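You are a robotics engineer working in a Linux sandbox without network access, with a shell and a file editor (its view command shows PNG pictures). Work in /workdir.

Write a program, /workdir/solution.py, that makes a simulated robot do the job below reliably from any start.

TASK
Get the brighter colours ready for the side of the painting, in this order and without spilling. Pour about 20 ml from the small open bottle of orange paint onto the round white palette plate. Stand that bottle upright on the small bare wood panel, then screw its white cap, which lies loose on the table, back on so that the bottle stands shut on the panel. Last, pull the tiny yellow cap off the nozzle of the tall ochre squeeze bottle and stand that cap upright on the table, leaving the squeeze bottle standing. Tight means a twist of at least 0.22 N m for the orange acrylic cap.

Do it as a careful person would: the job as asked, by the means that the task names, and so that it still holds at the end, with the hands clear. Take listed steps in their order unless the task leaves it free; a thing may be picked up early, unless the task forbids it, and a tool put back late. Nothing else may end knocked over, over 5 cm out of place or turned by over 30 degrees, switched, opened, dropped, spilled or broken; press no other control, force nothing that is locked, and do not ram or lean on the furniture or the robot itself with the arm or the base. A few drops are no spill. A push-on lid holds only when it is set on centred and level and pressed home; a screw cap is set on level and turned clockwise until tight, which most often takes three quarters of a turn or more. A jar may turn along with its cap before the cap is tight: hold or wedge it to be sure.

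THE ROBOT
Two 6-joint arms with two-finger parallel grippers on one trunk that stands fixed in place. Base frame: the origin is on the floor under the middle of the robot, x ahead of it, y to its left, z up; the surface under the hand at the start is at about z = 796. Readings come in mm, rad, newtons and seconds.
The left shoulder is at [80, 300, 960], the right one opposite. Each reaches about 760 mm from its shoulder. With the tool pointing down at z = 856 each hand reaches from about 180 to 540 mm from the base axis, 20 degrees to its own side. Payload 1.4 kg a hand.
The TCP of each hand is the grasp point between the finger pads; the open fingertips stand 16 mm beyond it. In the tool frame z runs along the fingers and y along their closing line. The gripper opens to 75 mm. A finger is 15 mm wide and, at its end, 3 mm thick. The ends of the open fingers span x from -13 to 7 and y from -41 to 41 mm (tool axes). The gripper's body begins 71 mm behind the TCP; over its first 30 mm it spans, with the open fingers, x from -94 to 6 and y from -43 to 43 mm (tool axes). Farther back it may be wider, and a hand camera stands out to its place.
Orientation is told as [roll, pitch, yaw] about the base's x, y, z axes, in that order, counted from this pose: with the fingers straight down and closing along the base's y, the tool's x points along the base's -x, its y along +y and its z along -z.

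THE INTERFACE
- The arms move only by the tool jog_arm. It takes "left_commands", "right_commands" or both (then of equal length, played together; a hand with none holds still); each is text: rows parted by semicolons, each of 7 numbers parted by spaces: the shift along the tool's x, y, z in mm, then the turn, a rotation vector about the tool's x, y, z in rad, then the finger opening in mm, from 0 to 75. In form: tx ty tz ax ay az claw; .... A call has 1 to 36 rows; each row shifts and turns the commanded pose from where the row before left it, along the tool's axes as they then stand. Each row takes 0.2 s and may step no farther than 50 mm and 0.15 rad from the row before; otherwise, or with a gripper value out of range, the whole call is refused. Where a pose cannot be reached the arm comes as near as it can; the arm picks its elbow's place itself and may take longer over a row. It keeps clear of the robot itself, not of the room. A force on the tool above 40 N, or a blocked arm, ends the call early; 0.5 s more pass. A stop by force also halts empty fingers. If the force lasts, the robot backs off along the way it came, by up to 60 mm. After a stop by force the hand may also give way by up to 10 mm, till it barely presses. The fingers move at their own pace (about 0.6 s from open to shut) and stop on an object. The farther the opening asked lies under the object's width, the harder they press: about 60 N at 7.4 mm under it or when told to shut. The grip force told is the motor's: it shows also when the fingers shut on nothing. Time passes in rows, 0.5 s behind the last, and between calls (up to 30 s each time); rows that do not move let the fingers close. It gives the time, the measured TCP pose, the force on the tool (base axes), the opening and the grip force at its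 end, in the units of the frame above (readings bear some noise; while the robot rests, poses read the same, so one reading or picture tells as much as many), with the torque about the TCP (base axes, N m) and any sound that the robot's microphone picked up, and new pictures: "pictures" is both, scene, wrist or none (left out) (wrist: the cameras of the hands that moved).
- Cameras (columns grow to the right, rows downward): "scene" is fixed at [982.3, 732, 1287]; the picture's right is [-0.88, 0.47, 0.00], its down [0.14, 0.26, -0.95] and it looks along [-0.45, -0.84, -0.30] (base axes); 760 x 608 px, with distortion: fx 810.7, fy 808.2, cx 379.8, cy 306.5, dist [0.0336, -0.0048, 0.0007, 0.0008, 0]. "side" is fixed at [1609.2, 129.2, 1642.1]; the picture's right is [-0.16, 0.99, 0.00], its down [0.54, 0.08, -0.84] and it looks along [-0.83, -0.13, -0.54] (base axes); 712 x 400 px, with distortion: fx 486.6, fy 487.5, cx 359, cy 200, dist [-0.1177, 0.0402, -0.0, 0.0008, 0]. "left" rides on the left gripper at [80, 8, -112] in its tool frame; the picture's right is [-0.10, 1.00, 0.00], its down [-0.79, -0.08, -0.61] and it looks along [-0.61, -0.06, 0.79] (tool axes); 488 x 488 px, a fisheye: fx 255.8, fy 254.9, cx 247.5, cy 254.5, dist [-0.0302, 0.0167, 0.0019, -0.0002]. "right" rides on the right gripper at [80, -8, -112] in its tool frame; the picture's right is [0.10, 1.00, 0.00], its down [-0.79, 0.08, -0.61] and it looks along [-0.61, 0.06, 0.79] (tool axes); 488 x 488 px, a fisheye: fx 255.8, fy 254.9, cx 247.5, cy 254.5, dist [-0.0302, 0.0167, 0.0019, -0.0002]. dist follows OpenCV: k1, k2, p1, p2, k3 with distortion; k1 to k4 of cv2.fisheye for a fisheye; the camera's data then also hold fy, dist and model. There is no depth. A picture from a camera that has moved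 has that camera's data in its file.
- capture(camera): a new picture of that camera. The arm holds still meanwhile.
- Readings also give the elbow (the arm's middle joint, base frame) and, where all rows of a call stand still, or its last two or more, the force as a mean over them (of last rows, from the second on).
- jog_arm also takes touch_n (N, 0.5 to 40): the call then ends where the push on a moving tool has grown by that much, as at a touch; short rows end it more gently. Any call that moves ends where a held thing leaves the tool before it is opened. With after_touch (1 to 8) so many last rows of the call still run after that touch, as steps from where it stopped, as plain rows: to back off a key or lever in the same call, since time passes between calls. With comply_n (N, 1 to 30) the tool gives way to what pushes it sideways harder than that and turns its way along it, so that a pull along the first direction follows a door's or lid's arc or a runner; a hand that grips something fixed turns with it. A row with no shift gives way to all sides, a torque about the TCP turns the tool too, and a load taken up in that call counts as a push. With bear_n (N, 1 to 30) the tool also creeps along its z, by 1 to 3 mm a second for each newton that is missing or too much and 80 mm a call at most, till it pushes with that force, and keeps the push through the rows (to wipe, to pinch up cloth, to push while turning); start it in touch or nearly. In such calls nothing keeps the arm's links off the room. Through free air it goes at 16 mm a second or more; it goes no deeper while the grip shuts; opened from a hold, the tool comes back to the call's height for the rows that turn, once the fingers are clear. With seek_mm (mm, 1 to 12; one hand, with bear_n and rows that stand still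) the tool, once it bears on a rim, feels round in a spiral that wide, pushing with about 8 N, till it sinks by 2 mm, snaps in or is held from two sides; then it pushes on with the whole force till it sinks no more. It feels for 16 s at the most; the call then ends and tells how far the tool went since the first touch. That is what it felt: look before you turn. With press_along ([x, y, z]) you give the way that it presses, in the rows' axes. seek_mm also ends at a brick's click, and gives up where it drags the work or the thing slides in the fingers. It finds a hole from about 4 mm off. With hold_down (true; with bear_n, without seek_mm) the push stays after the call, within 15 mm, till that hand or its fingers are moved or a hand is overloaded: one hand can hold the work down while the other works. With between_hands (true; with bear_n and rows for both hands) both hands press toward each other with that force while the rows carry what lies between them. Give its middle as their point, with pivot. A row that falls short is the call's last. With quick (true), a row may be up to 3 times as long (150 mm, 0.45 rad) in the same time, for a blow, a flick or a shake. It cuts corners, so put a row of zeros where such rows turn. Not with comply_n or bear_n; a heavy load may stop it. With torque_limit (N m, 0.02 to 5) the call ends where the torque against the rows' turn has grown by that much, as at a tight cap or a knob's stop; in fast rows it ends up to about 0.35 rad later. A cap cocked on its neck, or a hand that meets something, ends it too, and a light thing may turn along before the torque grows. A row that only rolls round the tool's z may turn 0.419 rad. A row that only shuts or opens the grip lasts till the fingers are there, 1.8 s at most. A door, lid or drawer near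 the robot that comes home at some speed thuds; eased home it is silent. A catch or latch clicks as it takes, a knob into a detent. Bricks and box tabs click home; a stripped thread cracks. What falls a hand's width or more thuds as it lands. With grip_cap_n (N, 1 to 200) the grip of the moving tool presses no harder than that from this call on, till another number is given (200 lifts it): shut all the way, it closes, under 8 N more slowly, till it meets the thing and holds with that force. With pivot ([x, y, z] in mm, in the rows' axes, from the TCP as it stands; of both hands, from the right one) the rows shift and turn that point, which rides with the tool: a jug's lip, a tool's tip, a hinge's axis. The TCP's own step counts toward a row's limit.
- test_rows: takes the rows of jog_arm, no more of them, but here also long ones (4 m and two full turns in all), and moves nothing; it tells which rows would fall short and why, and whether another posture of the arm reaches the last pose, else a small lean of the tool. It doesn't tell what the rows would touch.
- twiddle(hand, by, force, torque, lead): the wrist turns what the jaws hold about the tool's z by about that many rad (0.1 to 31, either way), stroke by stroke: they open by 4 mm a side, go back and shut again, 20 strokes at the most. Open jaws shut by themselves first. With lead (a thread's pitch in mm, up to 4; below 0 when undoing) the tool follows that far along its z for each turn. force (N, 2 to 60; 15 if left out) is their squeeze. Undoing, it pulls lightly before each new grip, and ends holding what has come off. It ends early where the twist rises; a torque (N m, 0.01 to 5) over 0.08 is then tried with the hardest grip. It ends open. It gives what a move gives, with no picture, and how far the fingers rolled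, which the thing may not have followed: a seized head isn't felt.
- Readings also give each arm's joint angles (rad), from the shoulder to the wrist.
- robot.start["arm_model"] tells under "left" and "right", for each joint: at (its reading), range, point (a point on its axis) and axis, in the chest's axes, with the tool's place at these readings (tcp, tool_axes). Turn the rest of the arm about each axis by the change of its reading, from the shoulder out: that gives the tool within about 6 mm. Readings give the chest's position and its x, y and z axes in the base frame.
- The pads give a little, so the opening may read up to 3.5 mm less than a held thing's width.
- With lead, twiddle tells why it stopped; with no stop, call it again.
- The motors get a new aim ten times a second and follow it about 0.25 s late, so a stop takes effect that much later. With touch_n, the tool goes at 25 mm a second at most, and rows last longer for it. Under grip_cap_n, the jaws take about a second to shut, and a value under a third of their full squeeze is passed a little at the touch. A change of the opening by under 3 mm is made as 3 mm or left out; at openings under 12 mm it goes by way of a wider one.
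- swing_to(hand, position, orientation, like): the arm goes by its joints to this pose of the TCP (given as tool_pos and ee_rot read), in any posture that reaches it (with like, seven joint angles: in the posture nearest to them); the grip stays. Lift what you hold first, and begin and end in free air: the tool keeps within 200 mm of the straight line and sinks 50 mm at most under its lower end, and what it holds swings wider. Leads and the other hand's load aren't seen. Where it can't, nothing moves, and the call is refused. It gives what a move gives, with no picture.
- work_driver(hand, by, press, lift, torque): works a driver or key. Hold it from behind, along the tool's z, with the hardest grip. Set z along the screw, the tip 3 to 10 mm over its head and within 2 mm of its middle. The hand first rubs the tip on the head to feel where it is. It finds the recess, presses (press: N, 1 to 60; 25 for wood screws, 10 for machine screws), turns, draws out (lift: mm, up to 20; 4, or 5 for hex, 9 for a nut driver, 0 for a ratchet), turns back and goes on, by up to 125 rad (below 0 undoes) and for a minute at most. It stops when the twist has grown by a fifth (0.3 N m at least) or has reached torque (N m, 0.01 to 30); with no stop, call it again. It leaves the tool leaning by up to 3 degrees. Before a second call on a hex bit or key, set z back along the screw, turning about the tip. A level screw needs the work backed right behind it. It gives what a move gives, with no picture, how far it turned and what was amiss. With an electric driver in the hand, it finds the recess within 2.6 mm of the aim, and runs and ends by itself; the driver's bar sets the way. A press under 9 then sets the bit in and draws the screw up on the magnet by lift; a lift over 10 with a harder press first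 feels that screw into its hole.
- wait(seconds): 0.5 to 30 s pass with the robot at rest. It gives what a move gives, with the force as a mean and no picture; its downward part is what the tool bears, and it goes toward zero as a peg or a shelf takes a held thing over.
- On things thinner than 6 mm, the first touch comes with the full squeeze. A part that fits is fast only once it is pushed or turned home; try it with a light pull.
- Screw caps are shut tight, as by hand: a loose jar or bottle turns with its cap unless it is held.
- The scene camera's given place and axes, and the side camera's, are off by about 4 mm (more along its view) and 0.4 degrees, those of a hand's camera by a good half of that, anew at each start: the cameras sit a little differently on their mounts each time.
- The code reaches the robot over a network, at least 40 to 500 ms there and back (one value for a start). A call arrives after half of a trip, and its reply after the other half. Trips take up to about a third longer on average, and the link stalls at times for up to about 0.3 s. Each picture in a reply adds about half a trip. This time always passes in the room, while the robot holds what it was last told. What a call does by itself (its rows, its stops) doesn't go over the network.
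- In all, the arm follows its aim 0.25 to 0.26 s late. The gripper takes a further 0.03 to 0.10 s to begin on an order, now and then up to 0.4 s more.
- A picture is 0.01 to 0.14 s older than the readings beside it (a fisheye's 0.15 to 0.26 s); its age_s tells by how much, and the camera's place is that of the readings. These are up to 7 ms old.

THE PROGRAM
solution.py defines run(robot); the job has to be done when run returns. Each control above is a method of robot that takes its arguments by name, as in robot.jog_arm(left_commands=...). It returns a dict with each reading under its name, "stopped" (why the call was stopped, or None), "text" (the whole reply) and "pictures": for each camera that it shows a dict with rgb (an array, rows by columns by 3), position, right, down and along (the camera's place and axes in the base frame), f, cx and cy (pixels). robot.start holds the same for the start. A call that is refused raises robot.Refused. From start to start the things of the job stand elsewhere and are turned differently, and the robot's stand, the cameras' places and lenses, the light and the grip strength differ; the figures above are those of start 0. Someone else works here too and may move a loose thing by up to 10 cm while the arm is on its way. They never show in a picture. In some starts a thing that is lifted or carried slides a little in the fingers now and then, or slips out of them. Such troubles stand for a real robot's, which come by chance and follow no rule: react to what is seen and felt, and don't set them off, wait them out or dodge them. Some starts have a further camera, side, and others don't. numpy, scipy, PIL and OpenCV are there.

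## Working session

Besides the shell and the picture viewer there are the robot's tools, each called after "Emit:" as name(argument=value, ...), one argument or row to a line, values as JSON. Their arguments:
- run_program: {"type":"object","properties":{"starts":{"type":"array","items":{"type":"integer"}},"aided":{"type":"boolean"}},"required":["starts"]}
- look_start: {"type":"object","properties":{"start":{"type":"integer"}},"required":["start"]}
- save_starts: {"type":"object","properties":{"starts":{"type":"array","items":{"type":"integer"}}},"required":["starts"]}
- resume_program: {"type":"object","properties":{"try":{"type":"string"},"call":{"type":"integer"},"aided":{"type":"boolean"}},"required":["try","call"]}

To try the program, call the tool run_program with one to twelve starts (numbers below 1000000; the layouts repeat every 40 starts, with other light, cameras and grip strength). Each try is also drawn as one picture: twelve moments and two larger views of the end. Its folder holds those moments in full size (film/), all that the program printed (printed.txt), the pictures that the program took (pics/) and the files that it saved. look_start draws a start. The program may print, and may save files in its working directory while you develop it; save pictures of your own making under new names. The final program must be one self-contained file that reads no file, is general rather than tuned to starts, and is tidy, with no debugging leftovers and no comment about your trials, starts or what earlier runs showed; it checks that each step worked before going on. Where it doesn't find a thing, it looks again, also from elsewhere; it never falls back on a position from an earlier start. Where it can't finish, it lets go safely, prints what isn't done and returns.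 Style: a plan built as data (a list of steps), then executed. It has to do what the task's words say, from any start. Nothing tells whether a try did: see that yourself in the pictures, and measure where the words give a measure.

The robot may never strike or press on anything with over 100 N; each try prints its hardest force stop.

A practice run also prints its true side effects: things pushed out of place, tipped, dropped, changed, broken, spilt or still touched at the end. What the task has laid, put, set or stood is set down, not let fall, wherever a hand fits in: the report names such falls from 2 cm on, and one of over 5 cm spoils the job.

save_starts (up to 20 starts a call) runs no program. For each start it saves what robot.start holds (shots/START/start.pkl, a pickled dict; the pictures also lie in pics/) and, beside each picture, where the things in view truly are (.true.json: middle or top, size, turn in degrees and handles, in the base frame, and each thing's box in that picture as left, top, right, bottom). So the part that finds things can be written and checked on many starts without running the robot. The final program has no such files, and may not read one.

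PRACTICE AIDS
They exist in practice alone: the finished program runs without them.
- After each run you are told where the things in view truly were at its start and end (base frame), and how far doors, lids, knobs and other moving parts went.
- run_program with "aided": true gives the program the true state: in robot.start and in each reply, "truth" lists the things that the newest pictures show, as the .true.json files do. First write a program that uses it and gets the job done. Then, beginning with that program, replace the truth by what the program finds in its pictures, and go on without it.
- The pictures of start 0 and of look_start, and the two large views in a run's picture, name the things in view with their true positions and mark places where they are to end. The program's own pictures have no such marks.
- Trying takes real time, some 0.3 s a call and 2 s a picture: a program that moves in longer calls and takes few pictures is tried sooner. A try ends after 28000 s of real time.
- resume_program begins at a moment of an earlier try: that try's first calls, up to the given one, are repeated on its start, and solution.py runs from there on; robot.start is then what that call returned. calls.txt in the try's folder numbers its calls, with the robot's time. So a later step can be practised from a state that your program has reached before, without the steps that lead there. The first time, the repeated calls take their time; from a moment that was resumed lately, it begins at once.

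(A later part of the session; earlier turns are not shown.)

```bash
cd /workdir && cat src/70_bottle.py
```

```text
# ---------------------------------------------------------------- the orange bottle

CLASPS = {"right": (82, 0), "left": (75, 7)}    # the TCP's height, and how far short of the axis it stays
GRIP_DIP, BOTTLE_FORCE, BOTTLE_WEIGHT = 16.0, 45, 1.85
LIP_RADIUS = 11.8
CARRY_TILT, FIRST_TILT, LAST_TILT = 40, 64, 97
BOTTLE_RIM = 5                      # pixels round the bottle that do not count as paint
PUDDLE_DEPTH = 14.0                 # from the plate's rim down to the paint's surface
AREA_PER_ML = 230.0                 # the paint spreads till it is a good 4 mm deep
ML_PER_DEGREE = 4.3                 # what more tilt lets out in the end
FLOW_LAG = 4.0                      # seconds by which the flow trails the tilt
RUN_ON = 1.7                        # seconds for which it still runs after a picture


def side_way(foot, heading, hand="right"):
    """Tool poses that lead from the side onto the bottle standing at foot."""
    height, short = CLASPS[hand]
    grasp = pose(foot + height * UP - short * level(heading), aim(heading, GRIP_DIP))
    return [shifted(grasp, up * UP - back * level(heading)) for back, up in ((75, 35), (50, 8), (0, 0))]


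def foot_of(job, name):
    return job.belief.at(name) - UP * THINGS[name].shape.height / 2


def clasp_bottle(job, arm):
    """Close a hand round the standing bottle, looking all the way whether it is still there."""
    for _ in range(4):
        foot = foot_of(job, "bottle")
        headings = range(-100, 101, 5)
        costs = 0.25 * np.array(headings) if arm is job.left else 0     # leave room for the right hand
        heading = headings[job.best(arm, [side_way(foot, heading, arm.hand) for heading in headings], costs,
                                    "reach the bottle", opening=OPEN, ignore=("table", "bottle"))]
        job.travel(arm, side_way(foot, heading, arm.hand)[0])
        if job.approach(arm, "bottle", lambda: side_way(foot_of(job, "bottle"), heading, arm.hand), 2.5):
            arm.grip(0, BOTTLE_FORCE)
            if 42 < arm.gap < 52:
                return
            arm.grip(OPEN)
            arm.go(*side_way(foot, heading, arm.hand)[1::-1])
        job.find("bottle", arm.hand)
    raise Failed("the fingers did not close on the bottle")


def take_bottle(job):
    arm = job.right
    if job.belief.holder["bottle"]:
        return
    clasp_bottle(job, arm)
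    job.belief.put("bottle", job.belief.place("bottle"), spread(2, 1.5), "right")
    arm.go(shifted(arm.tool, 25 * UP), shifted(arm.tool, 70 * UP), pace=12, load=BOTTLE_WEIGHT)
    job.check_hold("bottle")


def upright(job, name, heading):
    """The axes that a carried thing has when it is upright and the tool points along a heading."""
    along = job.belief.in_hand(name)[2, :3]
    return rot(UP * (np.radians(heading) - np.arctan2(along[1], along[0])))


def stood(job, name, foot, heading):
    """The tool pose at which a carried thing stands upright on foot."""
    place = pose(foot + UP * THINGS[name].shape.height / 2, upright(job, name, heading))
    return place @ inverse(job.belief.in_hand(name))


Pouring = namedtuple("Pouring", "lip heading toward")


def tipped(job, pouring, tilts):
    """The tool poses at which the bottle is tilted by so many degrees over the pouring spot."""
    tilts = np.radians(np.array(tilts, float))
    toward = level(pouring.toward)
    turn = rot(tilts[:, None] * np.cross(UP, toward))
    hanging = BOTTLE.height * np.cos(tilts) + (BOTTLE.radius - LIP_RADIUS) * np.sin(tilts)
    lips = pouring.lip + np.maximum(TABLE_Z + 60 + hanging - pouring.lip[2], 0)[:, None] * UP
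    middles = lips - turn @ (UP * BOTTLE.height / 2 + LIP_RADIUS * toward)
    return pose(middles, turn @ upright(job, "bottle", pouring.heading)) @ inverse(job.belief.in_hand("bottle"))


def in_sight(job, view, tools, spots):
    """For each tool pose, the share of a full puddle round its spot that the camera would see."""
    cameras = tools @ inverse(job.right.tool) @ view.pose
    ring = np.array([level(heading) for heading in range(0, 360, 30)])
    puddles = spots[:, None] + np.vstack([22 * ring[::2], 46 * ring])
    return sample(view.clear, view.lens((puddles - cameras[:, None, :3, 3]) @ cameras[:, :3, :3])).mean(1)


def choose_pouring(job):
    """The way to pour that has most room, with the lip low over the plate and the puddle in sight."""
    plate, random = job.belief.at("plate"), job.space.random
    view = job.sight.shaded(job.check_hold("bottle"), "plate", BOTTLE_RIM)
    # A trial is the lip's offset from the plate, the tool's heading, and the turn from it to the pour.
    trials = random.uniform([-45, -45, 45, -100, -130], [45, 45, 115, 100, 130], (4000, 5))
    for scatter in (10, 6, 3, 0):
        trials = trials[(np.hypot(*trials[:, :2].T) < 50) & (trials[:, 2] > 45) & (trials[:, 2] < 125)
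                        & (np.abs(trials[:, 4]) > 35)]
        pourings = [Pouring(plate + trial[:3], trial[3], trial[3] + trial[4]) for trial in trials]
        ways = np.array([tipped(job, pouring, (CARRY_TILT, FIRST_TILT, 80, LAST_TILT)) for pouring in pourings])
        spots = plate + trials[:, :3] * [1, 1, 0] - PUDDLE_DEPTH * UP
        hidden = 2 - in_sight(job, view, ways[:, 2], spots) - in_sight(job, view, ways[:, 3], spots)
        costs = (0.15 * np.hypot(*trials[:, :2].T) + 0.2 * trials[:, 2]
                 + 0.1 * np.abs(np.abs(trials[:, 4]) - 90) + 50 * hidden)
        if not scatter:
            return pourings[job.best(job.right, ways, costs, "pour", enough=28)]
        leaders = trials[np.argsort(-job.merits(job.right, ways, enough=28) + costs)[:25]]
        trials = np.vstack([leaders, np.repeat(leaders, 20, 0) + random.normal(0, scatter, (500, 5))])


def paint_on_plate(job, view):
    """Millilitres of orange paint on the plate, from the area of its puddle; None if the plate is gone."""
    view, plate = job.sight.shaded(view, "plate", BOTTLE_RIM), job.belief.place("plate")
    rim = fit_outline(view, PLATE, plate, spread(4, 1), 4)
    if not rim or rim.share < 0.5:
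        return None
    steps = np.arange(-100.0, 101)
    offsets = np.stack(np.meshgrid(steps, steps, [-PUDDLE_DEPTH]), -1)[:, :, 0]
    orange = sample(view.like["orange"] * view.clear, view.pixel(plate[:3, 3] + offsets)) > 0.5
    orange &= np.linalg.norm(offsets[..., :2], axis=-1) < 98
    orange = cv2.morphologyEx(orange.astype(np.uint8), cv2.MORPH_OPEN, np.ones((7, 7)))
    outlines = cv2.findContours(orange, cv2.RETR_EXTERNAL, cv2.CHAIN_APPROX_NONE)[0]
    return sum(cv2.contourArea(cv2.convexHull(outline)) for outline in outlines) / AREA_PER_ML


def lean_over_plate(job):
    """Bring the bottle over the plate and tilt it to short of pouring; give the way to pour."""
    arm = job.right
    for _ in range(4):
        job.find("plate")
        pouring, plate = choose_pouring(job), job.belief.at("plate")
        job.travel(arm, tipped(job, pouring, [CARRY_TILT])[0], pace=15)
        for tilt in (CARRY_TILT, FIRST_TILT):
            arm.go(*tipped(job, pouring, [(CARRY_TILT + tilt) / 2, tilt]), pace=15)
            there = job.sight.notice(job.check_hold("bottle"), "plate")
            if not there or np.linalg.norm(job.belief.at("plate") - plate) > 20:
                arm.go(*tipped(job, pouring, [CARRY_TILT]), pace=15)
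                break
        else:
            arm.settle(tipped(job, pouring, [FIRST_TILT])[0], 4)
            return pouring
    raise Failed("the plate was not under the bottle")


def trickle(job, pouring, tilt, millilitres):
    """Tilt on by small steps till the puddle, with what is still to run, is full; give the last tilt."""
    arm, last_tilt, history = job.right, LAST_TILT, []
    for _ in range(60):
        arm.follow(tipped(job, pouring, [tilt]), rest=3, pictures="wrist")
        seen = paint_on_plate(job, job.sight.plain_view("right", arm.reply["pictures"]["right"], arm.gap))
        if seen is None or not job.holds("bottle"):
            break
        history.append((arm.reply["time"], seen))
        seconds, grown = np.subtract(history[-1], history[-2:][0])
        rate = max(grown, 0) / max(seconds, 1)
        if seen + (RUN_ON + seconds / 2) * rate > millilitres or tilt >= last_tilt and rate < 0.1:
            break
        if seen - history[0][1] < 0.3:
            step = 1.5
        else:
            step = np.clip(0.6 * (millilitres + 2 - seen - FLOW_LAG * rate) / ML_PER_DEGREE, 0, 1)
        if seen - history[0][1] > 2:       # whatever the pictures show, so much more tilt must do
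            last_tilt = min(last_tilt, tilt + (millilitres - seen) / ML_PER_DEGREE + 1)
        tilt = min(tilt + step, last_tilt)
    arm.go(*tipped(job, pouring, [tilt - 6, tilt - 12]), pace=15)
    return tilt


def pour(job, millilitres):
    """Pour while the hand's camera measures the puddle, and top it up if it is short."""
    arm, pouring = job.right, None
    for _ in range(4):
        if job.poured > 0.87 * millilitres:
            break
        if pouring is None:
            pouring, tilt = lean_over_plate(job), FIRST_TILT
        tilt = trickle(job, pouring, tilt, millilitres) - 2
        job.robot.wait(seconds=1.5)
        seen = paint_on_plate(job, job.check_hold("bottle"))
        job.poured = job.poured if seen is None else seen
        if seen is None or job.poured > 0.87 * millilitres:
            arm.go(*tipped(job, pouring, np.linspace(tilt - 15, CARRY_TILT, 4)), pace=15)
            pouring = None
    if job.poured <= 0.87 * millilitres:
        raise Failed("too little paint came out")
    print(f"About {job.poured:.0f} ml of paint lie on the plate.")


def choose_stand(job):
    """Where on the panel to stand the bottle, as an offset from its middle, and the tool's heading."""
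    top = job.belief.at("panel") * [1, 1, 0] + PANEL_Z * UP
    offsets = [np.zeros(3)] + [reach * level(heading) for reach in (12, 24) for heading in range(0, 360, 45)]
    trials = [(offset, heading) for offset in offsets for heading in range(-60, 101, 10)]
    ways = [[stood(job, "bottle", top + offset - back * level(heading), heading) for back in (0, 30, 60)]
            for offset, heading in trials]
    spots = top + np.array([offset for offset, _ in trials])
    stretch = np.linalg.norm((spots - SHOULDER["left"])[:, :2], axis=1)
    crowding = 150 - np.linalg.norm((spots - job.belief.at("squeeze"))[:, :2], axis=1)
    costs = (0.2 * np.linalg.norm(spots - top, axis=1) + 0.5 * np.maximum(stretch - 670, 0)
             + 0.3 * np.maximum(crowding, 0))
    return trials[job.best(job.right, ways, costs, "stand the bottle on the panel", ignore=("table",))]


def check_on_panel(job):
    job.find("bottle")
    if np.abs(carry(inverse(job.belief.place("panel")), job.belief.at("bottle"))[:2]).max() > 45:
        raise Failed("the bottle does not stand on the panel")


def stand_bottle(job):
    arm, belief = job.right, job.belief

    def over_spot(height):
        return stood(job, "bottle", belief.at("panel") * [1, 1, 0] + offset + (PANEL_Z + height) * UP, heading)

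    for _ in range(4):
        job.find("panel")
        (offset, heading), panel = choose_stand(job), belief.at("panel")
        job.travel(arm, over_spot(50), pace=15)
        job.check_hold("bottle")
        if job.is_there("panel", panel):
            break
    else:
        raise Failed("the panel was not under the bottle")
    arm.go(over_spot(12), pace=10)
    job.check_hold("bottle")
    arm.settle(over_spot(10), 2)
    arm.go(over_spot(0), pace=4)
    for depth in (2, 8, 14):
        arm.follow([over_spot(-depth)] * 3, load=0)
        if foot_of(job, "bottle")[2] > PANEL_Z - depth - 5:
            break
    job.release(arm, "bottle", PANEL_Z, OPEN)
    arm.go(*side_way(foot_of(job, "bottle"), heading)[1::-1], pace=12)
    check_on_panel(job)


def hold_bottle(job):
    """Steady the bottle with the left hand, once the right hand has made way."""
    next(job.lookouts())
    clasp_bottle(job, job.left)
```

```bash
cd /workdir && cat src/80_caps.py src/90_run.py
```

```text
# ---------------------------------------------------------------- the two caps

FINGER_CORNER = np.array([5.6, 0, 16.0])    # the fingers' lowest point when the tool dips

# How a cap is taken from above: the tool's dips (the best first), the fingers' opening and
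# force, and how far their lowest point lies over the cap's rim and beyond its axis.
Pinch = namedtuple("Pinch", "dips opening force rise beyond")
PINCHES = {"cap": Pinch((50,), 50, 30, 3.5, 0), "tip": Pinch((46, 39, 32, 25), 32, 15, 2, 1.5)}
TABLE_DIP = 44                      # with less, the hand's camera would touch the table
SEAT_DEPTH = 9.0                    # how far the white cap sinks over the neck before it is turned
SCREW_FORCE, SCREW_OPENING = 50, 42
SNUG_TWIST, TIGHT_TWIST = 0.35, 0.55    # N m
TIP_PULL = 3.0                      # newtons


def pinched(name, foot, heading, dip):
    """The tool pose at which the fingers lie round a cap that stands on foot."""
    pinch, axes = PINCHES[name], aim(heading, dip)
    return pose(foot + pinch.rise * UP + pinch.beyond * level(heading) - axes @ FINGER_CORNER, axes)


def from_above(tool):
    """Tool poses that lead from above to a given one."""
    back = -unit(tool[:3, 2] * [1, 1, 0])
    return [shifted(tool, 65 * UP + 35 * back), shifted(tool, 24 * UP + 8 * back), tool]


def pinch_cap(job, name, host, rim):
    """Close the right hand on a cap whose rim() goes with the place of the thing named host."""
    arm, pinch, shape = job.right, PINCHES[name], THINGS[name].shape
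    trials = [(heading, dip) for heading in range(-80, 101, 5) for dip in pinch.dips]
    costs = np.array([0.4 * (pinch.dips[0] - dip) for _, dip in trials])
    for _ in range(4):
        job.find(host)
        ways = [from_above(pinched(name, rim(), *trial)) for trial in trials]
        index = job.best(arm, ways, costs, f"reach the {name}", opening=pinch.opening, ignore=("table", host))
        arm.opening = pinch.opening
        job.travel(arm, ways[index][0])
        if job.approach(arm, host, lambda: from_above(pinched(name, rim(), *trials[index])), 1.4):
            arm.grip(0, pinch.force)
            if job.holds(name):
                job.belief.put(name, pose(rim() + UP * shape.height / 2), spread(1.5, 1), "right")
                return
            arm.grip(pinch.opening)
            arm.go(*from_above(arm.goal)[1::-1], pace=12)
    raise Failed(f"the fingers did not close on the {name}")


def take_cap(job):
    if job.belief.holder["cap"]:
        return
    pinch_cap(job, "cap", "cap", lambda: foot_of(job, "cap"))
    if job.free_spot is None:
        job.free_spot = job.belief.at("cap") * [1, 1, 0] + TABLE_Z * UP
    job.right.go(shifted(job.right.goal, 30 * UP), pace=8)
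    job.check_hold("cap")


def mouth(job):
    return carry(job.belief.place("bottle"), UP * BOTTLE.height / 2)


def stroke_range(job):
    """The first and the last heading of the widest clockwise stroke that has room."""
    headings, dip = np.arange(110, -61, -5), PINCHES["cap"].dips[0]
    ways = np.array([[pinched("cap", mouth(job) - CAP.height * UP, heading, dip)] for heading in headings])
    merits = job.merits(job.right, ways, enough=20, opening=SCREW_OPENING, ignore=("table", "bottle", "cap"))
    spans = [(first, last) for first in range(len(headings))
             for last in range(first + 5, min(first + 15, len(headings)))]
    first, last = max(spans, key=lambda span: merits[span[0]:span[1] + 1].min() + 1.5 * (span[1] - span[0]))
    return headings[first], headings[last]


def seat_cap(job):
    """Lower the cap over the neck; if it keeps landing on the lip, feel round for the way in."""
    arm, heading = job.right, stroke_range(job)[0]

    def over_mouth(height):
        return stood(job, "cap", mouth(job) + height * UP, heading)

    def sunk():
        return mouth(job)[2] - foot_of(job, "cap")[2] > 0.6 * SEAT_DEPTH

    job.travel(arm, over_mouth(35), pace=15)
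    for attempt in range(6):
        for height in (6,) if attempt else (35, 12, 6):
            arm.go(over_mouth(height), pace=10)
            job.sight.track(job.check_hold("cap"), "bottle")
        arm.settle(over_mouth(4), 1)
        arm.go(over_mouth(-SEAT_DEPTH - 4), pace=4)
        if attempt and not sunk():
            arm.seek()
        job.check_hold("cap")
        if sunk():
            return
    arm.go(over_mouth(35), pace=10)
    raise Failed("the cap did not sink over the neck")


def screw_cap(job):
    """Turn the cap by strokes of the whole arm round its axis, and at the end by small steps."""
    arm, belief = job.right, job.belief
    first, last = stroke_range(job)
    snug, idle = False, []

    def round_cap(headings, push=0):
        return [pinched("cap", foot_of(job, "cap") - push * UP, heading, PINCHES["cap"].dips[0])
                for heading in headings]

    def twist():
        return arm.reply["right_wrist_torque"][2] - np.median(idle[:3] or [0])

    job.release(arm, "cap", foot_of(job, "cap")[2], SCREW_OPENING)
    for _ in range(int(720 / (first - last))):
        arm.go(*round_cap(np.linspace(heading_of(arm.tool), first, 10)))
        job.sight.track(job.look("right"), "cap")
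        arm.settle(round_cap([first])[0], 2.5)
        arm.grip(0, SCREW_FORCE)
        if not job.holds("cap"):
            arm.grip(SCREW_OPENING)
            raise Failed("the cap is not on the neck")
        if snug:
            for tool in round_cap(range(first - 3, last - 1, -3), 3):
                arm.go(tool)
                if twist() > TIGHT_TWIST:
                    break
        else:
            snug = arm.follow(round_cap(np.linspace(first, last, (first - last) // 2), 6), torque_limit=SNUG_TWIST)
            idle += [] if snug else [arm.reply["right_wrist_torque"][2]]
        reached = twist()
        arm.grip(SCREW_OPENING)
        if reached > TIGHT_TWIST:
            print(f"The white cap is tight: it stood a twist of {reached:.2f} N m.")
            arm.go(*from_above(arm.goal)[1::-1], pace=12)
            return
        belief.loosen("cap", spread(1, 0.2))
    raise Failed("the cap did not get tight")


def let_go_of_bottle(job):
    arm = job.left
    arm.grip(OPEN)
    arm.go(*side_way(foot_of(job, "bottle"), heading_of(arm.tool), "left")[1::-1], pace=12)
    job.travel(arm, job.homes["left"])
    check_on_panel(job)


def pull_tip(job):
    arm = job.right
    if job.belief.holder.get("tip"):
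        return
    for _ in range(3):
        pinch_cap(job, "tip", "squeeze",
                  lambda: carry(job.belief.place("squeeze"), UP * (SQUEEZE.height / 2 - TIP.height)))
        grasp = arm.goal
        arm.go(shifted(grasp, 8 * UP), pace=1.5, load=TIP_PULL)
        arm.go(shifted(grasp, 30 * UP), pace=3, load=0)
        if job.holds("tip"):
            view = job.look("right")
            fits = [fit_outline(view, SQUEEZE, shifted(job.belief.seen(view, "squeeze"), rise * UP), spread(4, 2))
                    for rise in (0, arm.tool[2, 3] - grasp[2, 3])]
            standing, lifted = (fit.share if fit else 0 for fit in fits)
            if standing >= lifted:
                job.check_hold("tip")
                return
            arm.go(grasp, pace=3)
        job.release(arm, "tip", TABLE_Z + SQUEEZE.height - TIP.height, PINCHES["tip"].opening)
        arm.go(*from_above(grasp)[1::-1], pace=12)
    raise Failed("the yellow cap did not come off")


def stand_cap(job, name):
    """Stand a cap that the right hand holds on the table, near where the white cap lay."""
    arm, belief, shape = job.right, job.belief, THINGS[name].shape
    dip = max(np.degrees(np.arcsin(-belief.in_hand(name)[2, 2])), TABLE_DIP)

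    def over_spot(height, spot, heading):
        axes = aim(heading, dip)
        place = pose(axes=axes) @ belief.in_hand(name)
        return pose(spot + height * UP - place[:3, 3] - (shape.hull(place)[:, 2].min() - place[2, 3]) * UP, axes)

    spots = [job.free_spot] + [job.free_spot + 20 * level(heading) for heading in range(0, 360, 60)]
    trials = [(spot, heading) for spot in spots for heading in range(-80, 101, 10)]
    costs = np.array([0.5 * np.linalg.norm(spot - job.free_spot) for spot, _ in trials])
    trial = trials[job.best(arm, [from_above(over_spot(0, *trial)) for trial in trials], costs,
                            f"stand the {name} on the table", opening=PINCHES[name].opening, ignore=("table",))]
    job.travel(arm, over_spot(50, *trial), pace=15)
    for height in (50, 12):
        arm.go(over_spot(height, *trial), pace=10)
        job.check_hold(name)
    arm.settle(over_spot(8, *trial), 2)
    for depth in (3, 7, 11, 15):
        arm.go(over_spot(-depth, *trial), pace=3)
        ahead = arm.tool[2, 3] - arm.goal[2, 3]
        if ahead > 4:
            break
    arm.go(shifted(arm.goal, (ahead - 1.5) * UP), pace=3)
    job.release(arm, name, TABLE_Z, PINCHES[name].opening)
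    arm.go(shifted(arm.goal, 25 * UP), pace=8)
    if not job.sight.track(job.look("right"), name):
        raise Failed(f"the {name} does not stand upright")


def withdraw(job):
    job.right.go(shifted(job.right.goal, 50 * UP), pace=15)
    job.travel(job.right, job.homes["right"])


# ---------------------------------------------------------------- the plan

# back: how many steps to go back after a failure; steps that are done already pass at once.
Step = namedtuple("Step", "title action arguments back")
PLAN = [
    Step("find the things", survey, {}, 0),
    Step("take the orange bottle", take_bottle, {}, 0),
    Step("pour 20 ml on the plate", pour, {"millilitres": 20}, 1),
    Step("stand the bottle on the panel", stand_bottle, {}, 2),
    Step("hold the bottle with the left hand", hold_bottle, {}, 0),
    Step("take the white cap", take_cap, {}, 0),
    Step("set the white cap on the neck", seat_cap, {}, 1),
    Step("screw the white cap tight", screw_cap, {}, 2),
    Step("let go of the bottle", let_go_of_bottle, {}, 0),
    Step("pull the yellow cap off", pull_tip, {}, 0),
    Step("stand the yellow cap on the table", stand_cap, {"name": "tip"}, 1),
    Step("take the hands away", withdraw, {}, 0),
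]
SETBACKS = 5


def recover(job):
    """After a setback: open the right hand if it has lost its load, and draw it back."""
    arm, belief = job.right, job.belief
    for name in job.carried():
        if not job.holds(name):
            arm.load = 0
            job.release(arm, name, THINGS[name].floor, OPEN if name == "bottle" else PINCHES[name].opening)
            belief.loosen(name, spread([6, 6, 1], 0))
            back = -level(heading_of(arm.goal))
            arm.go(shifted(arm.goal, 70 * back + 10 * UP if name == "bottle" else 20 * back + 40 * UP), pace=12)


def put_down(job):
    """Give up safely: set down what is carried and take both hands away."""
    for name in job.carried():
        if name == "bottle":
            stand_bottle(job)
        else:
            stand_cap(job, name)
    if job.left.opening < OPEN:
        let_go_of_bottle(job)
    withdraw(job)


def attempt(job, title, action, arguments):
    """Do one step; tell whether it worked."""
    try:
        action(job, **arguments)
    except (Failed, job.robot.Refused) as error:
        print(f"Could not {title}: {error}.")
        return False
    return True


def run(robot):
    job, index, setbacks = Job(robot), 0, 0
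    while index < len(PLAN):
        step = PLAN[index]
        if attempt(job, step.title, step.action, step.arguments):
            index += 1
            continue
        setbacks += 1
        attempt(job, "draw back", recover, {})
        if setbacks > SETBACKS:
            attempt(job, "let go safely", put_down, {})
            print("Not done:", "; ".join(later.title for later in PLAN[index:]) + ".")
            return
        index -= step.back
    print("All done.")
```

```bash
cd /workdir && cat src/00_head.py src/10_kin.py; cat dev/trace.py; cat sm.py; cat core.py; cat build.sh; cat resume.py
```

```text
"""Pour orange paint on the palette, shut its bottle on the panel, uncap the squeeze bottle.

The arms' readings are some degrees off the truth, so a Kalman filter learns the joint
offsets and the cameras' mounts from the room's straight lines and from the outlines of
the things, and tracks those things. PLAN, at the end of the file, lists the steps.

Lengths are in mm and poses are 4 x 4 matrices in the base frame, unless told otherwise.
"""
from collections import namedtuple
from copy import copy

import cv2
import numpy as np
from scipy.spatial.transform import Rotation

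HANDS = ("left", "right")
UP = np.array([0.0, 0.0, 1.0])
TABLE_Z, PAINTING_Z, PANEL_Z = 800.0, 805.0, 809.0
OPEN = 75.0


class Failed(Exception):
    """A step did not have its effect."""


# ---------------------------------------------------------------- geometry

def unit(v):
    v = np.asarray(v, float)
    return v / (np.linalg.norm(v, axis=-1, keepdims=True) + 1e-12)


def ramp(x, a, b):
    """0 at a, 1 at b, and constant beyond them."""
    return np.clip((x - a) / (b - a), 0, 1)


def band(x, a, b, c, d):
    return np.minimum(ramp(x, a, b), ramp(x, d, c))


def rot(vector):
    vector = np.array(vector, float)
    return Rotation.from_rotvec(vector.reshape(-1, 3)).as_matrix().reshape(vector.shape + (3,))


def rotvec(matrix):
    return Rotation.from_matrix(matrix).as_rotvec()


def pose(position=(0, 0, 0), axes=np.eye(3)):
    position, axes = np.asarray(position, float), np.asarray(axes, float)
    result = np.zeros(np.broadcast_shapes(position.shape[:-1], axes.shape[:-2]) + (4, 4))
    result[..., :3, :3], result[..., :3, 3], result[..., 3, 3] = axes, position, 1
    return result


def inverse(a):
    return np.linalg.inv(a)


def carry(a, points):
    """Points given in frame a, in the frame that a is given in."""
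    return np.asarray(points, float) @ a[:3, :3].T + a[:3, 3]


def nudge(a, change):
    """Shift a pose by change[:3] and turn it in place by change[3:]."""
    return pose(a[:3, 3] + change[:3], rot(change[3:]) @ a[:3, :3])


def difference(a, b):
    """The change that nudges b to a."""
    return np.r_[a[:3, 3] - b[:3, 3], rotvec(a[:3, :3] @ b[:3, :3].T)]


def shifted(a, by):
    return pose(a[:3, 3] + by, a[:3, :3])


def swung(a, centre, vector):
    """A pose turned about a point."""
    turn = rot(vector)
    return pose(centre + turn @ (a[:3, 3] - centre), turn @ a[:3, :3])


def between(a, b, count):
    """Evenly spaced poses from a (left out) to b."""
    change, share = difference(b, a), np.arange(1, count + 1)[:, None] / count
    return pose(a[:3, 3] + share * change[:3], rot(share * change[3:]) @ a[:3, :3])


def level(heading):
    """The level unit vector at a heading in degrees."""
    return np.array([np.cos(np.radians(heading)), np.sin(np.radians(heading)), 0])


def aim(heading, dip):
    """Axes of a tool that points along a heading, dip degrees below level, jaws level."""
    along = level(heading) * np.cos(np.radians(dip)) - UP * np.sin(np.radians(dip))
    across = level(heading + 90)
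    return np.column_stack([np.cross(across, along), across, along])


def heading_of(tool):
    return np.degrees(np.arctan2(tool[1, 2], tool[0, 2]))


def lean(a):
    """Degrees between a frame's z axis and the vertical."""
    return np.degrees(np.arccos(np.clip(a[2, 2], -1, 1)))


def spread(shift, turn):
    """Standard deviations of a pose from mm and degrees."""
    return np.r_[np.broadcast_to(shift, 3), np.radians(np.broadcast_to(turn, 3))]


# ---------------------------------------------------------------- the arms' build

SHOULDER = {"left": np.array([60.0, 300, 960]), "right": np.array([60.0, -300, 960])}
HIP, UPPER_ARM, FOREARM, WRIST_LINK, ELBOW_BEND = 20.0, 264.0, 252.2, 74.0, 0.2402
WRIST_IN_TOOL = np.array([-44.0, 0, -166.3])
JOINT_LOW = np.array([-2.5, -1.536, 0.45, -1.536, -1.536, -2.059])
JOINT_HIGH = np.array([2.5, 2.059, 3.054, 1.536, 1.536, 2.059])

# Spheres (x, y, z, radius; tool axes) round one finger, and round the body and its camera.
FINGER_SPHERES = np.array([(0, 3, 8, 8), (-6, 5, -12, 13), (-18, 9, -34, 21),
                           (-30, 14, -56, 28), (-70, 10, -70, 22)], float)
BODY_SPHERES = np.array([(-20, 25, -86, 28), (-20, -25, -86, 28), (-68, 25, -86, 28),
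                         (-68, -25, -86, 28), (-44, 0, -118, 36), (-44, 0, -160, 38),
                         (15, 0, -130, 12), (45, 0, -126, 12), (86, 0, -119, 20)], float)


def link(joints, angle):
    """Unit vectors in the arm's plane, at an angle from the vertical."""
    out = np.stack([np.cos(joints[..., 0]), np.sin(joints[..., 0]), 0 * angle], -1)
    return np.sin(angle)[..., None] * out + np.cos(angle)[..., None] * UP


def joint_points(hand, joints):
    """The shoulder, the elbow, the forearm's end and the wrist."""
    _, second, third, fourth = np.moveaxis(joints[..., :4], -1, 0)
    shoulder = SHOULDER[hand] + HIP * link(joints, 0 * second + np.pi / 2)
    elbow = shoulder + UPPER_ARM * link(joints, second)
    end = elbow + FOREARM * link(joints, second + third - ELBOW_BEND)
    return shoulder, elbow, end, end + WRIST_LINK * link(joints, second + third + fourth)


def forward(hand, joints):
    """Tool poses of joint angles."""
    angles = np.stack([joints[..., 0], joints[..., 1:4].sum(-1), -joints[..., 4]], -1)
    axes = Rotation.from_euler("ZYX", angles).as_matrix() @ rot(joints[..., 5:] * UP)
    return pose(joint_points(hand, joints)[3] - axes @ WRIST_IN_TOOL, axes)


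def solve(hand, tools):
    """Joint angles of tool poses, and the rad left to the nearest limit (below 0: no reach)."""
    wrist = tools[..., :3, 3] + tools[..., :3, :3] @ WRIST_IN_TOOL - SHOULDER[hand]
    first = np.arctan2(wrist[..., 1], wrist[..., 0])
    local = rot(-first[..., None] * UP) @ tools[..., :3, :3]
    side = np.arcsin(np.clip(local[..., 1, 2], -1, 1))
    pitch = np.arctan2(local[..., 0, 2], local[..., 2, 2]) % (2 * np.pi)
    out = np.hypot(wrist[..., 0], wrist[..., 1]) - HIP - WRIST_LINK * np.sin(pitch)
    up = wrist[..., 2] - WRIST_LINK * np.cos(pitch)
    cosine = (out ** 2 + up ** 2 - UPPER_ARM ** 2 - FOREARM ** 2) / (2 * UPPER_ARM * FOREARM)
    bend = np.arccos(np.clip(cosine, -1, 1))
    second = np.arctan2(out, up) - np.arctan2(FOREARM * np.sin(bend),
                                              UPPER_ARM + FOREARM * np.cos(bend))
    third = bend + ELBOW_BEND
    rolled = rot(side[..., None] * [1, 0, 0]) @ rot(pitch[..., None] * [0, -1, 0]) @ local
    roll = np.arctan2(rolled[..., 1, 0], rolled[..., 0, 0])
    joints = np.stack([first, second, third, pitch - second - third, side, roll], -1)
    margin = np.minimum(joints - JOINT_LOW, JOINT_HIGH - joints).min(-1)
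    return joints, margin - np.maximum(cosine - 1, 0)


def arm_spheres(hand, joints):
    """Spheres round the links of an arm."""
    shoulder, elbow, end, wrist = joint_points(hand, joints)
    forearm = joints[..., 1] + joints[..., 2]
    knee = elbow + 60 * link(joints, forearm - np.pi / 2) + 50 * link(joints, forearm)
    motor = link(joints, forearm + joints[..., 3] - np.pi / 2)
    centres = [shoulder + (elbow - shoulder) * share for share in (0.4, 0.6, 0.8, 1)]
    centres += [knee + (end - knee) * share for share in (0, 0.25, 0.5, 0.75, 1)]
    centres += [wrist + 45 * motor, (end + wrist) / 2 + 40 * motor]
    radii = np.array([36, 36, 36, 48, 45, 34, 34, 34, 42, 42, 36.0])
    centres = np.stack(centres, -2)
    return np.concatenate([centres, 0 * centres[..., :1] + radii[:, None]], -1)


def hand_spheres(opening):
    finger = FINGER_SPHERES + [0, opening / 2, 0, 0]
    return np.vstack([finger, finger * [1, -1, 1, 1], BODY_SPHERES])


def read_pose(reply, hand):
    axes = Rotation.from_euler("xyz", reply[hand + "_ee_rot"]).as_matrix()
    return pose(reply[hand + "_tool_pos"], axes @ aim(0, 90))


# ======== practice only ========
import pickle as _pk, threading as _th, os as _os, sys as _sys, faulthandler as _fh, time as _tm, traceback as _tb, copy as _cp
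np.set_printoptions(suppress=True,precision=1,linewidth=200)
_NAMES={'bottle':'orange acrylic bottle','squeeze':'yellow paint squeeze bottle','cap':'orange acrylic cap','panel':'bare wood panel','plate':'palette plate','roll':'paper towel roll','tip':'nozzle cap','pail':'water pail'}
_LOG=[];_TRUTH={};_J=[None];_N=[0];_BASE=[0];_OUT=[]
def _p(*a): _OUT.append(' '.join(str(x) for x in a))
class _Spy:
    def __init__(s,r): s._r=r;s.start=r.start;s.Refused=r.Refused;s._note('start',{},r.start)
    def _note(s,k,kw,r):
        for t in r.get('truth',[]) or []: _TRUTH[t['name']]=t
        r=dict(r)
        if 'pictures' in r: r['pictures']={n:{**p,'rgb':cv2.imencode('.png',p['rgb'])[1]} for n,p in r['pictures'].items()}
        _LOG.append(('call',k,kw,r))
    def __getattr__(s,k):
        def f(**kw):
            r=getattr(s._r,k)(**kw);_N[0]+=1;s._note(k,kw,r);return r
        return f
def _wrap(cls,name,after):
    f=getattr(cls,name)
    def g(self,*a,**k):
        r=f(self,*a,**k);after(self,r,*a,**k);return r
    setattr(cls,name,g)
def _a_send(s,r,*a,**k):
    qc=solve(s.hand,s.command)[0];_LOG.append(('send',s.hand,qc,s.joints,s.drag.copy(),s.load,r))
    _p(' #%d'%_N[0],s.hand[0],'t',s.reply['time'],'tcp',s.tool[:3,3],'cmd-q',np.degrees(qc-s.joints),'gap',s.gap,'F',s.reply[s.hand+'_wrist_force'],'M',s.reply[s.hand+'_wrist_torque'],{a:b for a,b in k.items() if a!='rest'} or '',r or '')
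_wrap(Arm,'send',_a_send)
def _a_go(s,r,*g,**k): _OUT[-1]+=' off %s'%(difference(g[-1],s.tool)*[1,1,1,57.3,57.3,57.3])
_wrap(Arm,'go',_a_go)
_fuse=Belief.fuse
def _fuse2(s,view,name,fit,floor,gate=25.):
    m=difference(fit.pose,s.seen(view,name))*[1,1,1,57.3,57.3,57.3];r=_fuse(s,view,name,fit,floor,gate)
    _p('   fuse #%d'%_N[0],view.name,name,'share %.2f n %d'%(fit.share,fit.count),m,'' if r else 'REJECTED');_LOG.append(('fuse',_N[0],view.name,name,fit,r));return r
Belief.fuse=_fuse2
def _a_notice(s,r,view,name):
    if not r:_p('   notice #%d'%_N[0],view.name,name,'no',[(round(o.weight,2),o.fit.pose[:2,3].round().tolist()) for o in s.sightings[name] if o.view is view])
_wrap(Sight,'notice',_a_notice)
_wrap(Belief,'put',lambda s,r,name,place,*a,**k:_p('   put',name,place[:3,3],a[1:] or k))
_wrap(Space,'route',lambda s,r,*a,**k:_p('   route',[x[:3,3].round().tolist() for x in r]))
_init=Job.__init__
def _init2(s,r): _J[0]=s;_init(s,r)
Job.__init__=_init2
def _errors():
    b=_J[0].belief;o=[]
    for n in b.base:
        t=_TRUTH.get(_NAMES.get(n))
        if t and 'centre' in t: o.append('%s %s'%(n,(b.at(n)-t['centre']).round().astype(int).tolist()))
    return ' '.join(o)
def _stepper(title,step):
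    def f(job,**k):
        st={a:v for a,v in vars(job).items() if a not in('robot','arms','left','right','space','sight')}
        arms={h:{a:v for a,v in vars(m).items() if a not in('robot','belief','reply')} for h,m in job.arms.items()}
        _LOG.append(('state',title,_N[0],_pk.dumps(({a:(vars(v) if a=='belief' else v) for a,v in st.items()},arms,set(job.sight.sure)))))
        _p('==',title,'call',_N[0]);t=_tm.time();c=_N[0]
        try: return step(job,**k)
        except Failed as e: _p('FAILED',e);print('  (call %d)'%_N[0],end=' ');raise
        finally:
            _p('-- err',_errors(),'| %.0fs'%(_tm.time()-t),*[h[0]+str(np.degrees(job.belief.part(h+' joints'))) for h in HANDS])
    return f
PLAN=[Step(p[0],_stepper(*p[:2]),*p[2:]) for p in PLAN]
_run=run
def _save():
    open('trace.txt','w').write('\n'.join(_OUT)+'\n');_pk.dump([tuple(tuple(v) if isinstance(v,Fit) else v for v in e) for e in _LOG],open('log.pkl','wb'))
def run(robot,_limit=2400):
    def bark():
        print('WATCHDOG',flush=True);_save();_fh.dump_traceback(file=_sys.__stderr__);_os._exit(3)
    for x in(_LOG,_OUT,_TRUTH):x.clear()
    _N[0]=_BASE[0];tm=_th.Timer(_limit,bark);tm.daemon=True;tm.start()
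    try: _run(_Spy(robot))
    except Exception: print(_tb.format_exc()[-1200:]);_p(_tb.format_exc())
    finally: tm.cancel();_save()
_pop=paint_on_plate
def paint_on_plate(job,view):
    r=_pop(job,view);_p('   paint',r and round(r,1),'lean %.1f'%lean(job.belief.place('bottle')));return r
"sm.py RUNPREFIX: one summary per run"
import sys,glob,re
for d in sorted(glob.glob(f'/workdir/runs/{sys.argv[1]}*/trace.txt')):
    t=open(d).read();parts=re.split(r'^== ',t,flags=re.M)[1:];o=[]
    for p in parts:
        title=p.split(' call')[0];L=p.split('\n');sends=[l for l in L if l.startswith(' #')]
        k={'find the':'sv','take the orange':'tb','pour':'po','stand the bottle':'sb','hold':'hb','take the white':'tc','set the':'seat','screw':'scr','let go':'lg','pull':'pt','stand the yellow':'st','take the hands':'w'}
        s=[v for a,v in k.items() if title.startswith(a)][0]+str(len(sends))
        rej=[l.split()[3][:3] for l in L if 'REJECTED' in l and ' room ' not in l and 'scene' not in l and 'side' not in l]
        no=[l.split()[3][:3] for l in L if l.startswith('   notice') and (' right ' in l or ' left ' in l)] if not s.startswith('sv') else []
        puts=[l.split()[1][:3] for l in L if l.startswith('   put') and '{}' in l] if s[:2] not in('sv',) else []
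        if s[:2] in('sb','sc','st'): puts=puts[1:]
        if rej: s+=' R:'+','.join(rej)
        if no: s+=' N:'+','.join(no)
        if puts: s+=' P:'+','.join(puts)
        if s[:2]=='po':
            v=[l.split() for l in L if l.startswith('   paint')];s+=' ['+' '.join(x[1] for x in v if x[1]!='0' and x[1]!='0.0')+' @'+(v[-2][3] if len(v)>1 else '')+']'
        if s[:4]=='seat': s+=' seek'*p.count('seek_mm')
        if s[:3]=='scr':
            s+=' str%d'%p.count("'grip_cap_n': 50")+' Mz'+str([round(float(re.search(r'M \[[^]]*, ([-\d.]+)\]',l).group(1)),1) for l in sends if 'torque_limit' in l or float(re.search(r'M \[[^]]*, ([-\d.]+)\]',l).group(1))>.28][-7:]).replace(' ','')
        if 'stopped in' in p and s[:3]!='scr': s+=' STOP'
        if 'FAILED' in p: s+=' FAILED'
        o.append(s)
    print(d.split('/')[-2][4:],' | '.join(o))
import glob,pickle,json,time,sys
for _f in sorted(glob.glob('/workdir/src/*.py')): exec(compile(open(_f).read(),_f,'exec'))
from mont import mont
from plot import Plot
np.set_printoptions(suppress=True,precision=2,linewidth=170)
def bgr(a): return np.ascontiguousarray(a[...,::-1])
def T0(s):
    T={}
    for f in glob.glob(f'/workdir/shots/{s}/pics/*.true.json'):
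        for t in json.load(open(f))['things']: T[t['name']]=t
    return T
def shot(s): return pickle.load(open(f'/workdir/shots/{s}/start.pkl','rb'))
def draw(im,view,shape,place,col=(0,255,0),k=1,o=(0,0)):
    for u in view.pixel(shape.outline(place,view.eye)[0]): cv2.circle(im,tuple(np.round(((u-o)*k+(k-1)/2)*16).astype(int).tolist()),12,col,-1,cv2.LINE_AA,4)
def crop(view,c,half,k,fits=()):
    u=np.round(view.pixel(c)).astype(int)-half;im=cv2.warpAffine(bgr(view.rgb),np.array([[k,0,-u[0]*k+(k-1)/2],[0,k,-u[1]*k+(k-1)/2]],float),(int(2*half*k),)*2,flags=cv2.INTER_CUBIC)
    for i,(sh,pl) in enumerate(fits): draw(im,view,sh,pl,[(0,255,0),(255,0,255),(255,255,0)][i%3],k,u)
    return im
NAMES={'bottle':'orange acrylic bottle','squeeze':'yellow paint squeeze bottle','cap':'orange acrylic cap','panel':'bare wood panel','plate':'palette plate','roll':'paper towel roll'}
def ideal(s):
    "a Job whose belief holds the truth"
    class R: start=shot(s)
    j=Job(R);t=T0(s)
    for n,k in THINGS.items():
        if n=='tip':continue
        c=np.array(t[NAMES[n]]['centre']) if n!='pail' else np.array(t['palette plate']['centre'])+([50,-196,40] if s!=24 else [-196,-50,40])
        j.belief.put(n,pose([c[0],c[1],k.floor+k.shape.height/2],rot(UP*np.radians(t[NAMES[n]]['yaw'] if n=='panel' else 0))),spread(3 if n not in('roll','pail') else 10,1));j.sight.sure.add(n)
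    return j
def setarm(j,h,T,gap=None):
    a=j.arms[h];a.joints=solve(h,T)[0];j.belief.moved(h,a.joints)
    if gap:a.gap=gap
def log(run): return pickle.load(open(f'/workdir/runs/{run}/log.pkl','rb'))
def pic(p): return {**p,'rgb':cv2.imdecode(p['rgb'],1)}
def calls(run):
    "call number -> (name, kw, reply)"
    return [e[1:] for e in log(run) if e[0]=='call']
def img(C,n,cam): return bgr(pic(C[n][2]['pictures'][cam])['rgb'])
class Stop(BaseException):pass
class Replay:
    "returns the logged replies in order"
    class Refused(Exception):pass
    def __init__(s,run,n,last):
        s.C=calls(run);s.first=s.n=n;s.last=last;s.base=([e[2] for e in log(run) if e[0]=='state'] or [0])[0]
        s.start=s.reply(0)
    def reply(s,i):
        r=dict(s.C[i][2]);r['pictures']={k:pic(p) for k,p in r.get('pictures',{}).items()};return r
    def __getattr__(s,k):
        def f(**kw):
            s.n+=1
            if s.n>s.last or s.n-s.base>=len(s.C) or s.C[s.n-s.base][0]!=k: raise Stop((s.n,k))
            return s.reply(s.n-s.base)
        return f
def restore(run,title,last=9999):
    e=[e for e in log(run) if e[0]=='state' and e[1].startswith(title)][0]
    r=Replay(run,e[2],last);j=Job(r);st,arms,sure=pickle.loads(e[3])
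    for a,v in st.items():
        if a=='belief': vars(j.belief).update(v)
        else: setattr(j,a,v)
    for h,d in arms.items(): vars(j.arms[h]).update(d)
    j.sight.sure=set(sure);return j
def play(j,step,**k):
    try: step(j,**k)
    except (Stop,Failed) as e: print('stop',repr(e))
#!/bin/bash
# build.sh [clean | extra files...]
cd /workdir
if [ "$1" = clean ]; then cat src/*.py > solution.py; else cat src/*.py "$@" dev/trace.py > solution.py; fi
python3 -m py_compile solution.py && wc -l solution.py
"resume.py RUN title-prefix [extra files]: build a solution that resumes from a logged step"
import sys,pickle,base64,zlib,subprocess
run,title=sys.argv[1:3]
L=pickle.load(open(f'/workdir/runs/{run}/log.pkl','rb'))
e=[e for e in L if e[0]=='state' and e[1].startswith(title)][0]
subprocess.run(['./build.sh',*sys.argv[3:]],cwd='/workdir')
open('/workdir/solution.py','a').write(f'''
import base64 as _b64, zlib as _zl
_STATE=_pk.loads(_zl.decompress(_b64.b64decode({base64.b64encode(zlib.compress(e[3]))!r})))
_BASE[0]={e[2]}
def _init3(s,r):
    r.start.setdefault('pictures',{{}});_init2(s,r);st,arms,sure=_STATE
    for a,v in st.items():
        if a=='belief': vars(s.belief).update(v)
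        else: setattr(s,a,v)
    for h,d in arms.items(): vars(s.arms[h]).update(d)
    s.sight.sure=set(sure)
Job.__init__=_init3
_k=[i for i,p in enumerate(PLAN) if p[0].startswith({title!r})]
PLAN=PLAN[_k[0]:] if _k else PLAN[-1:]
''')
print('resume',run,'call',e[2])
```

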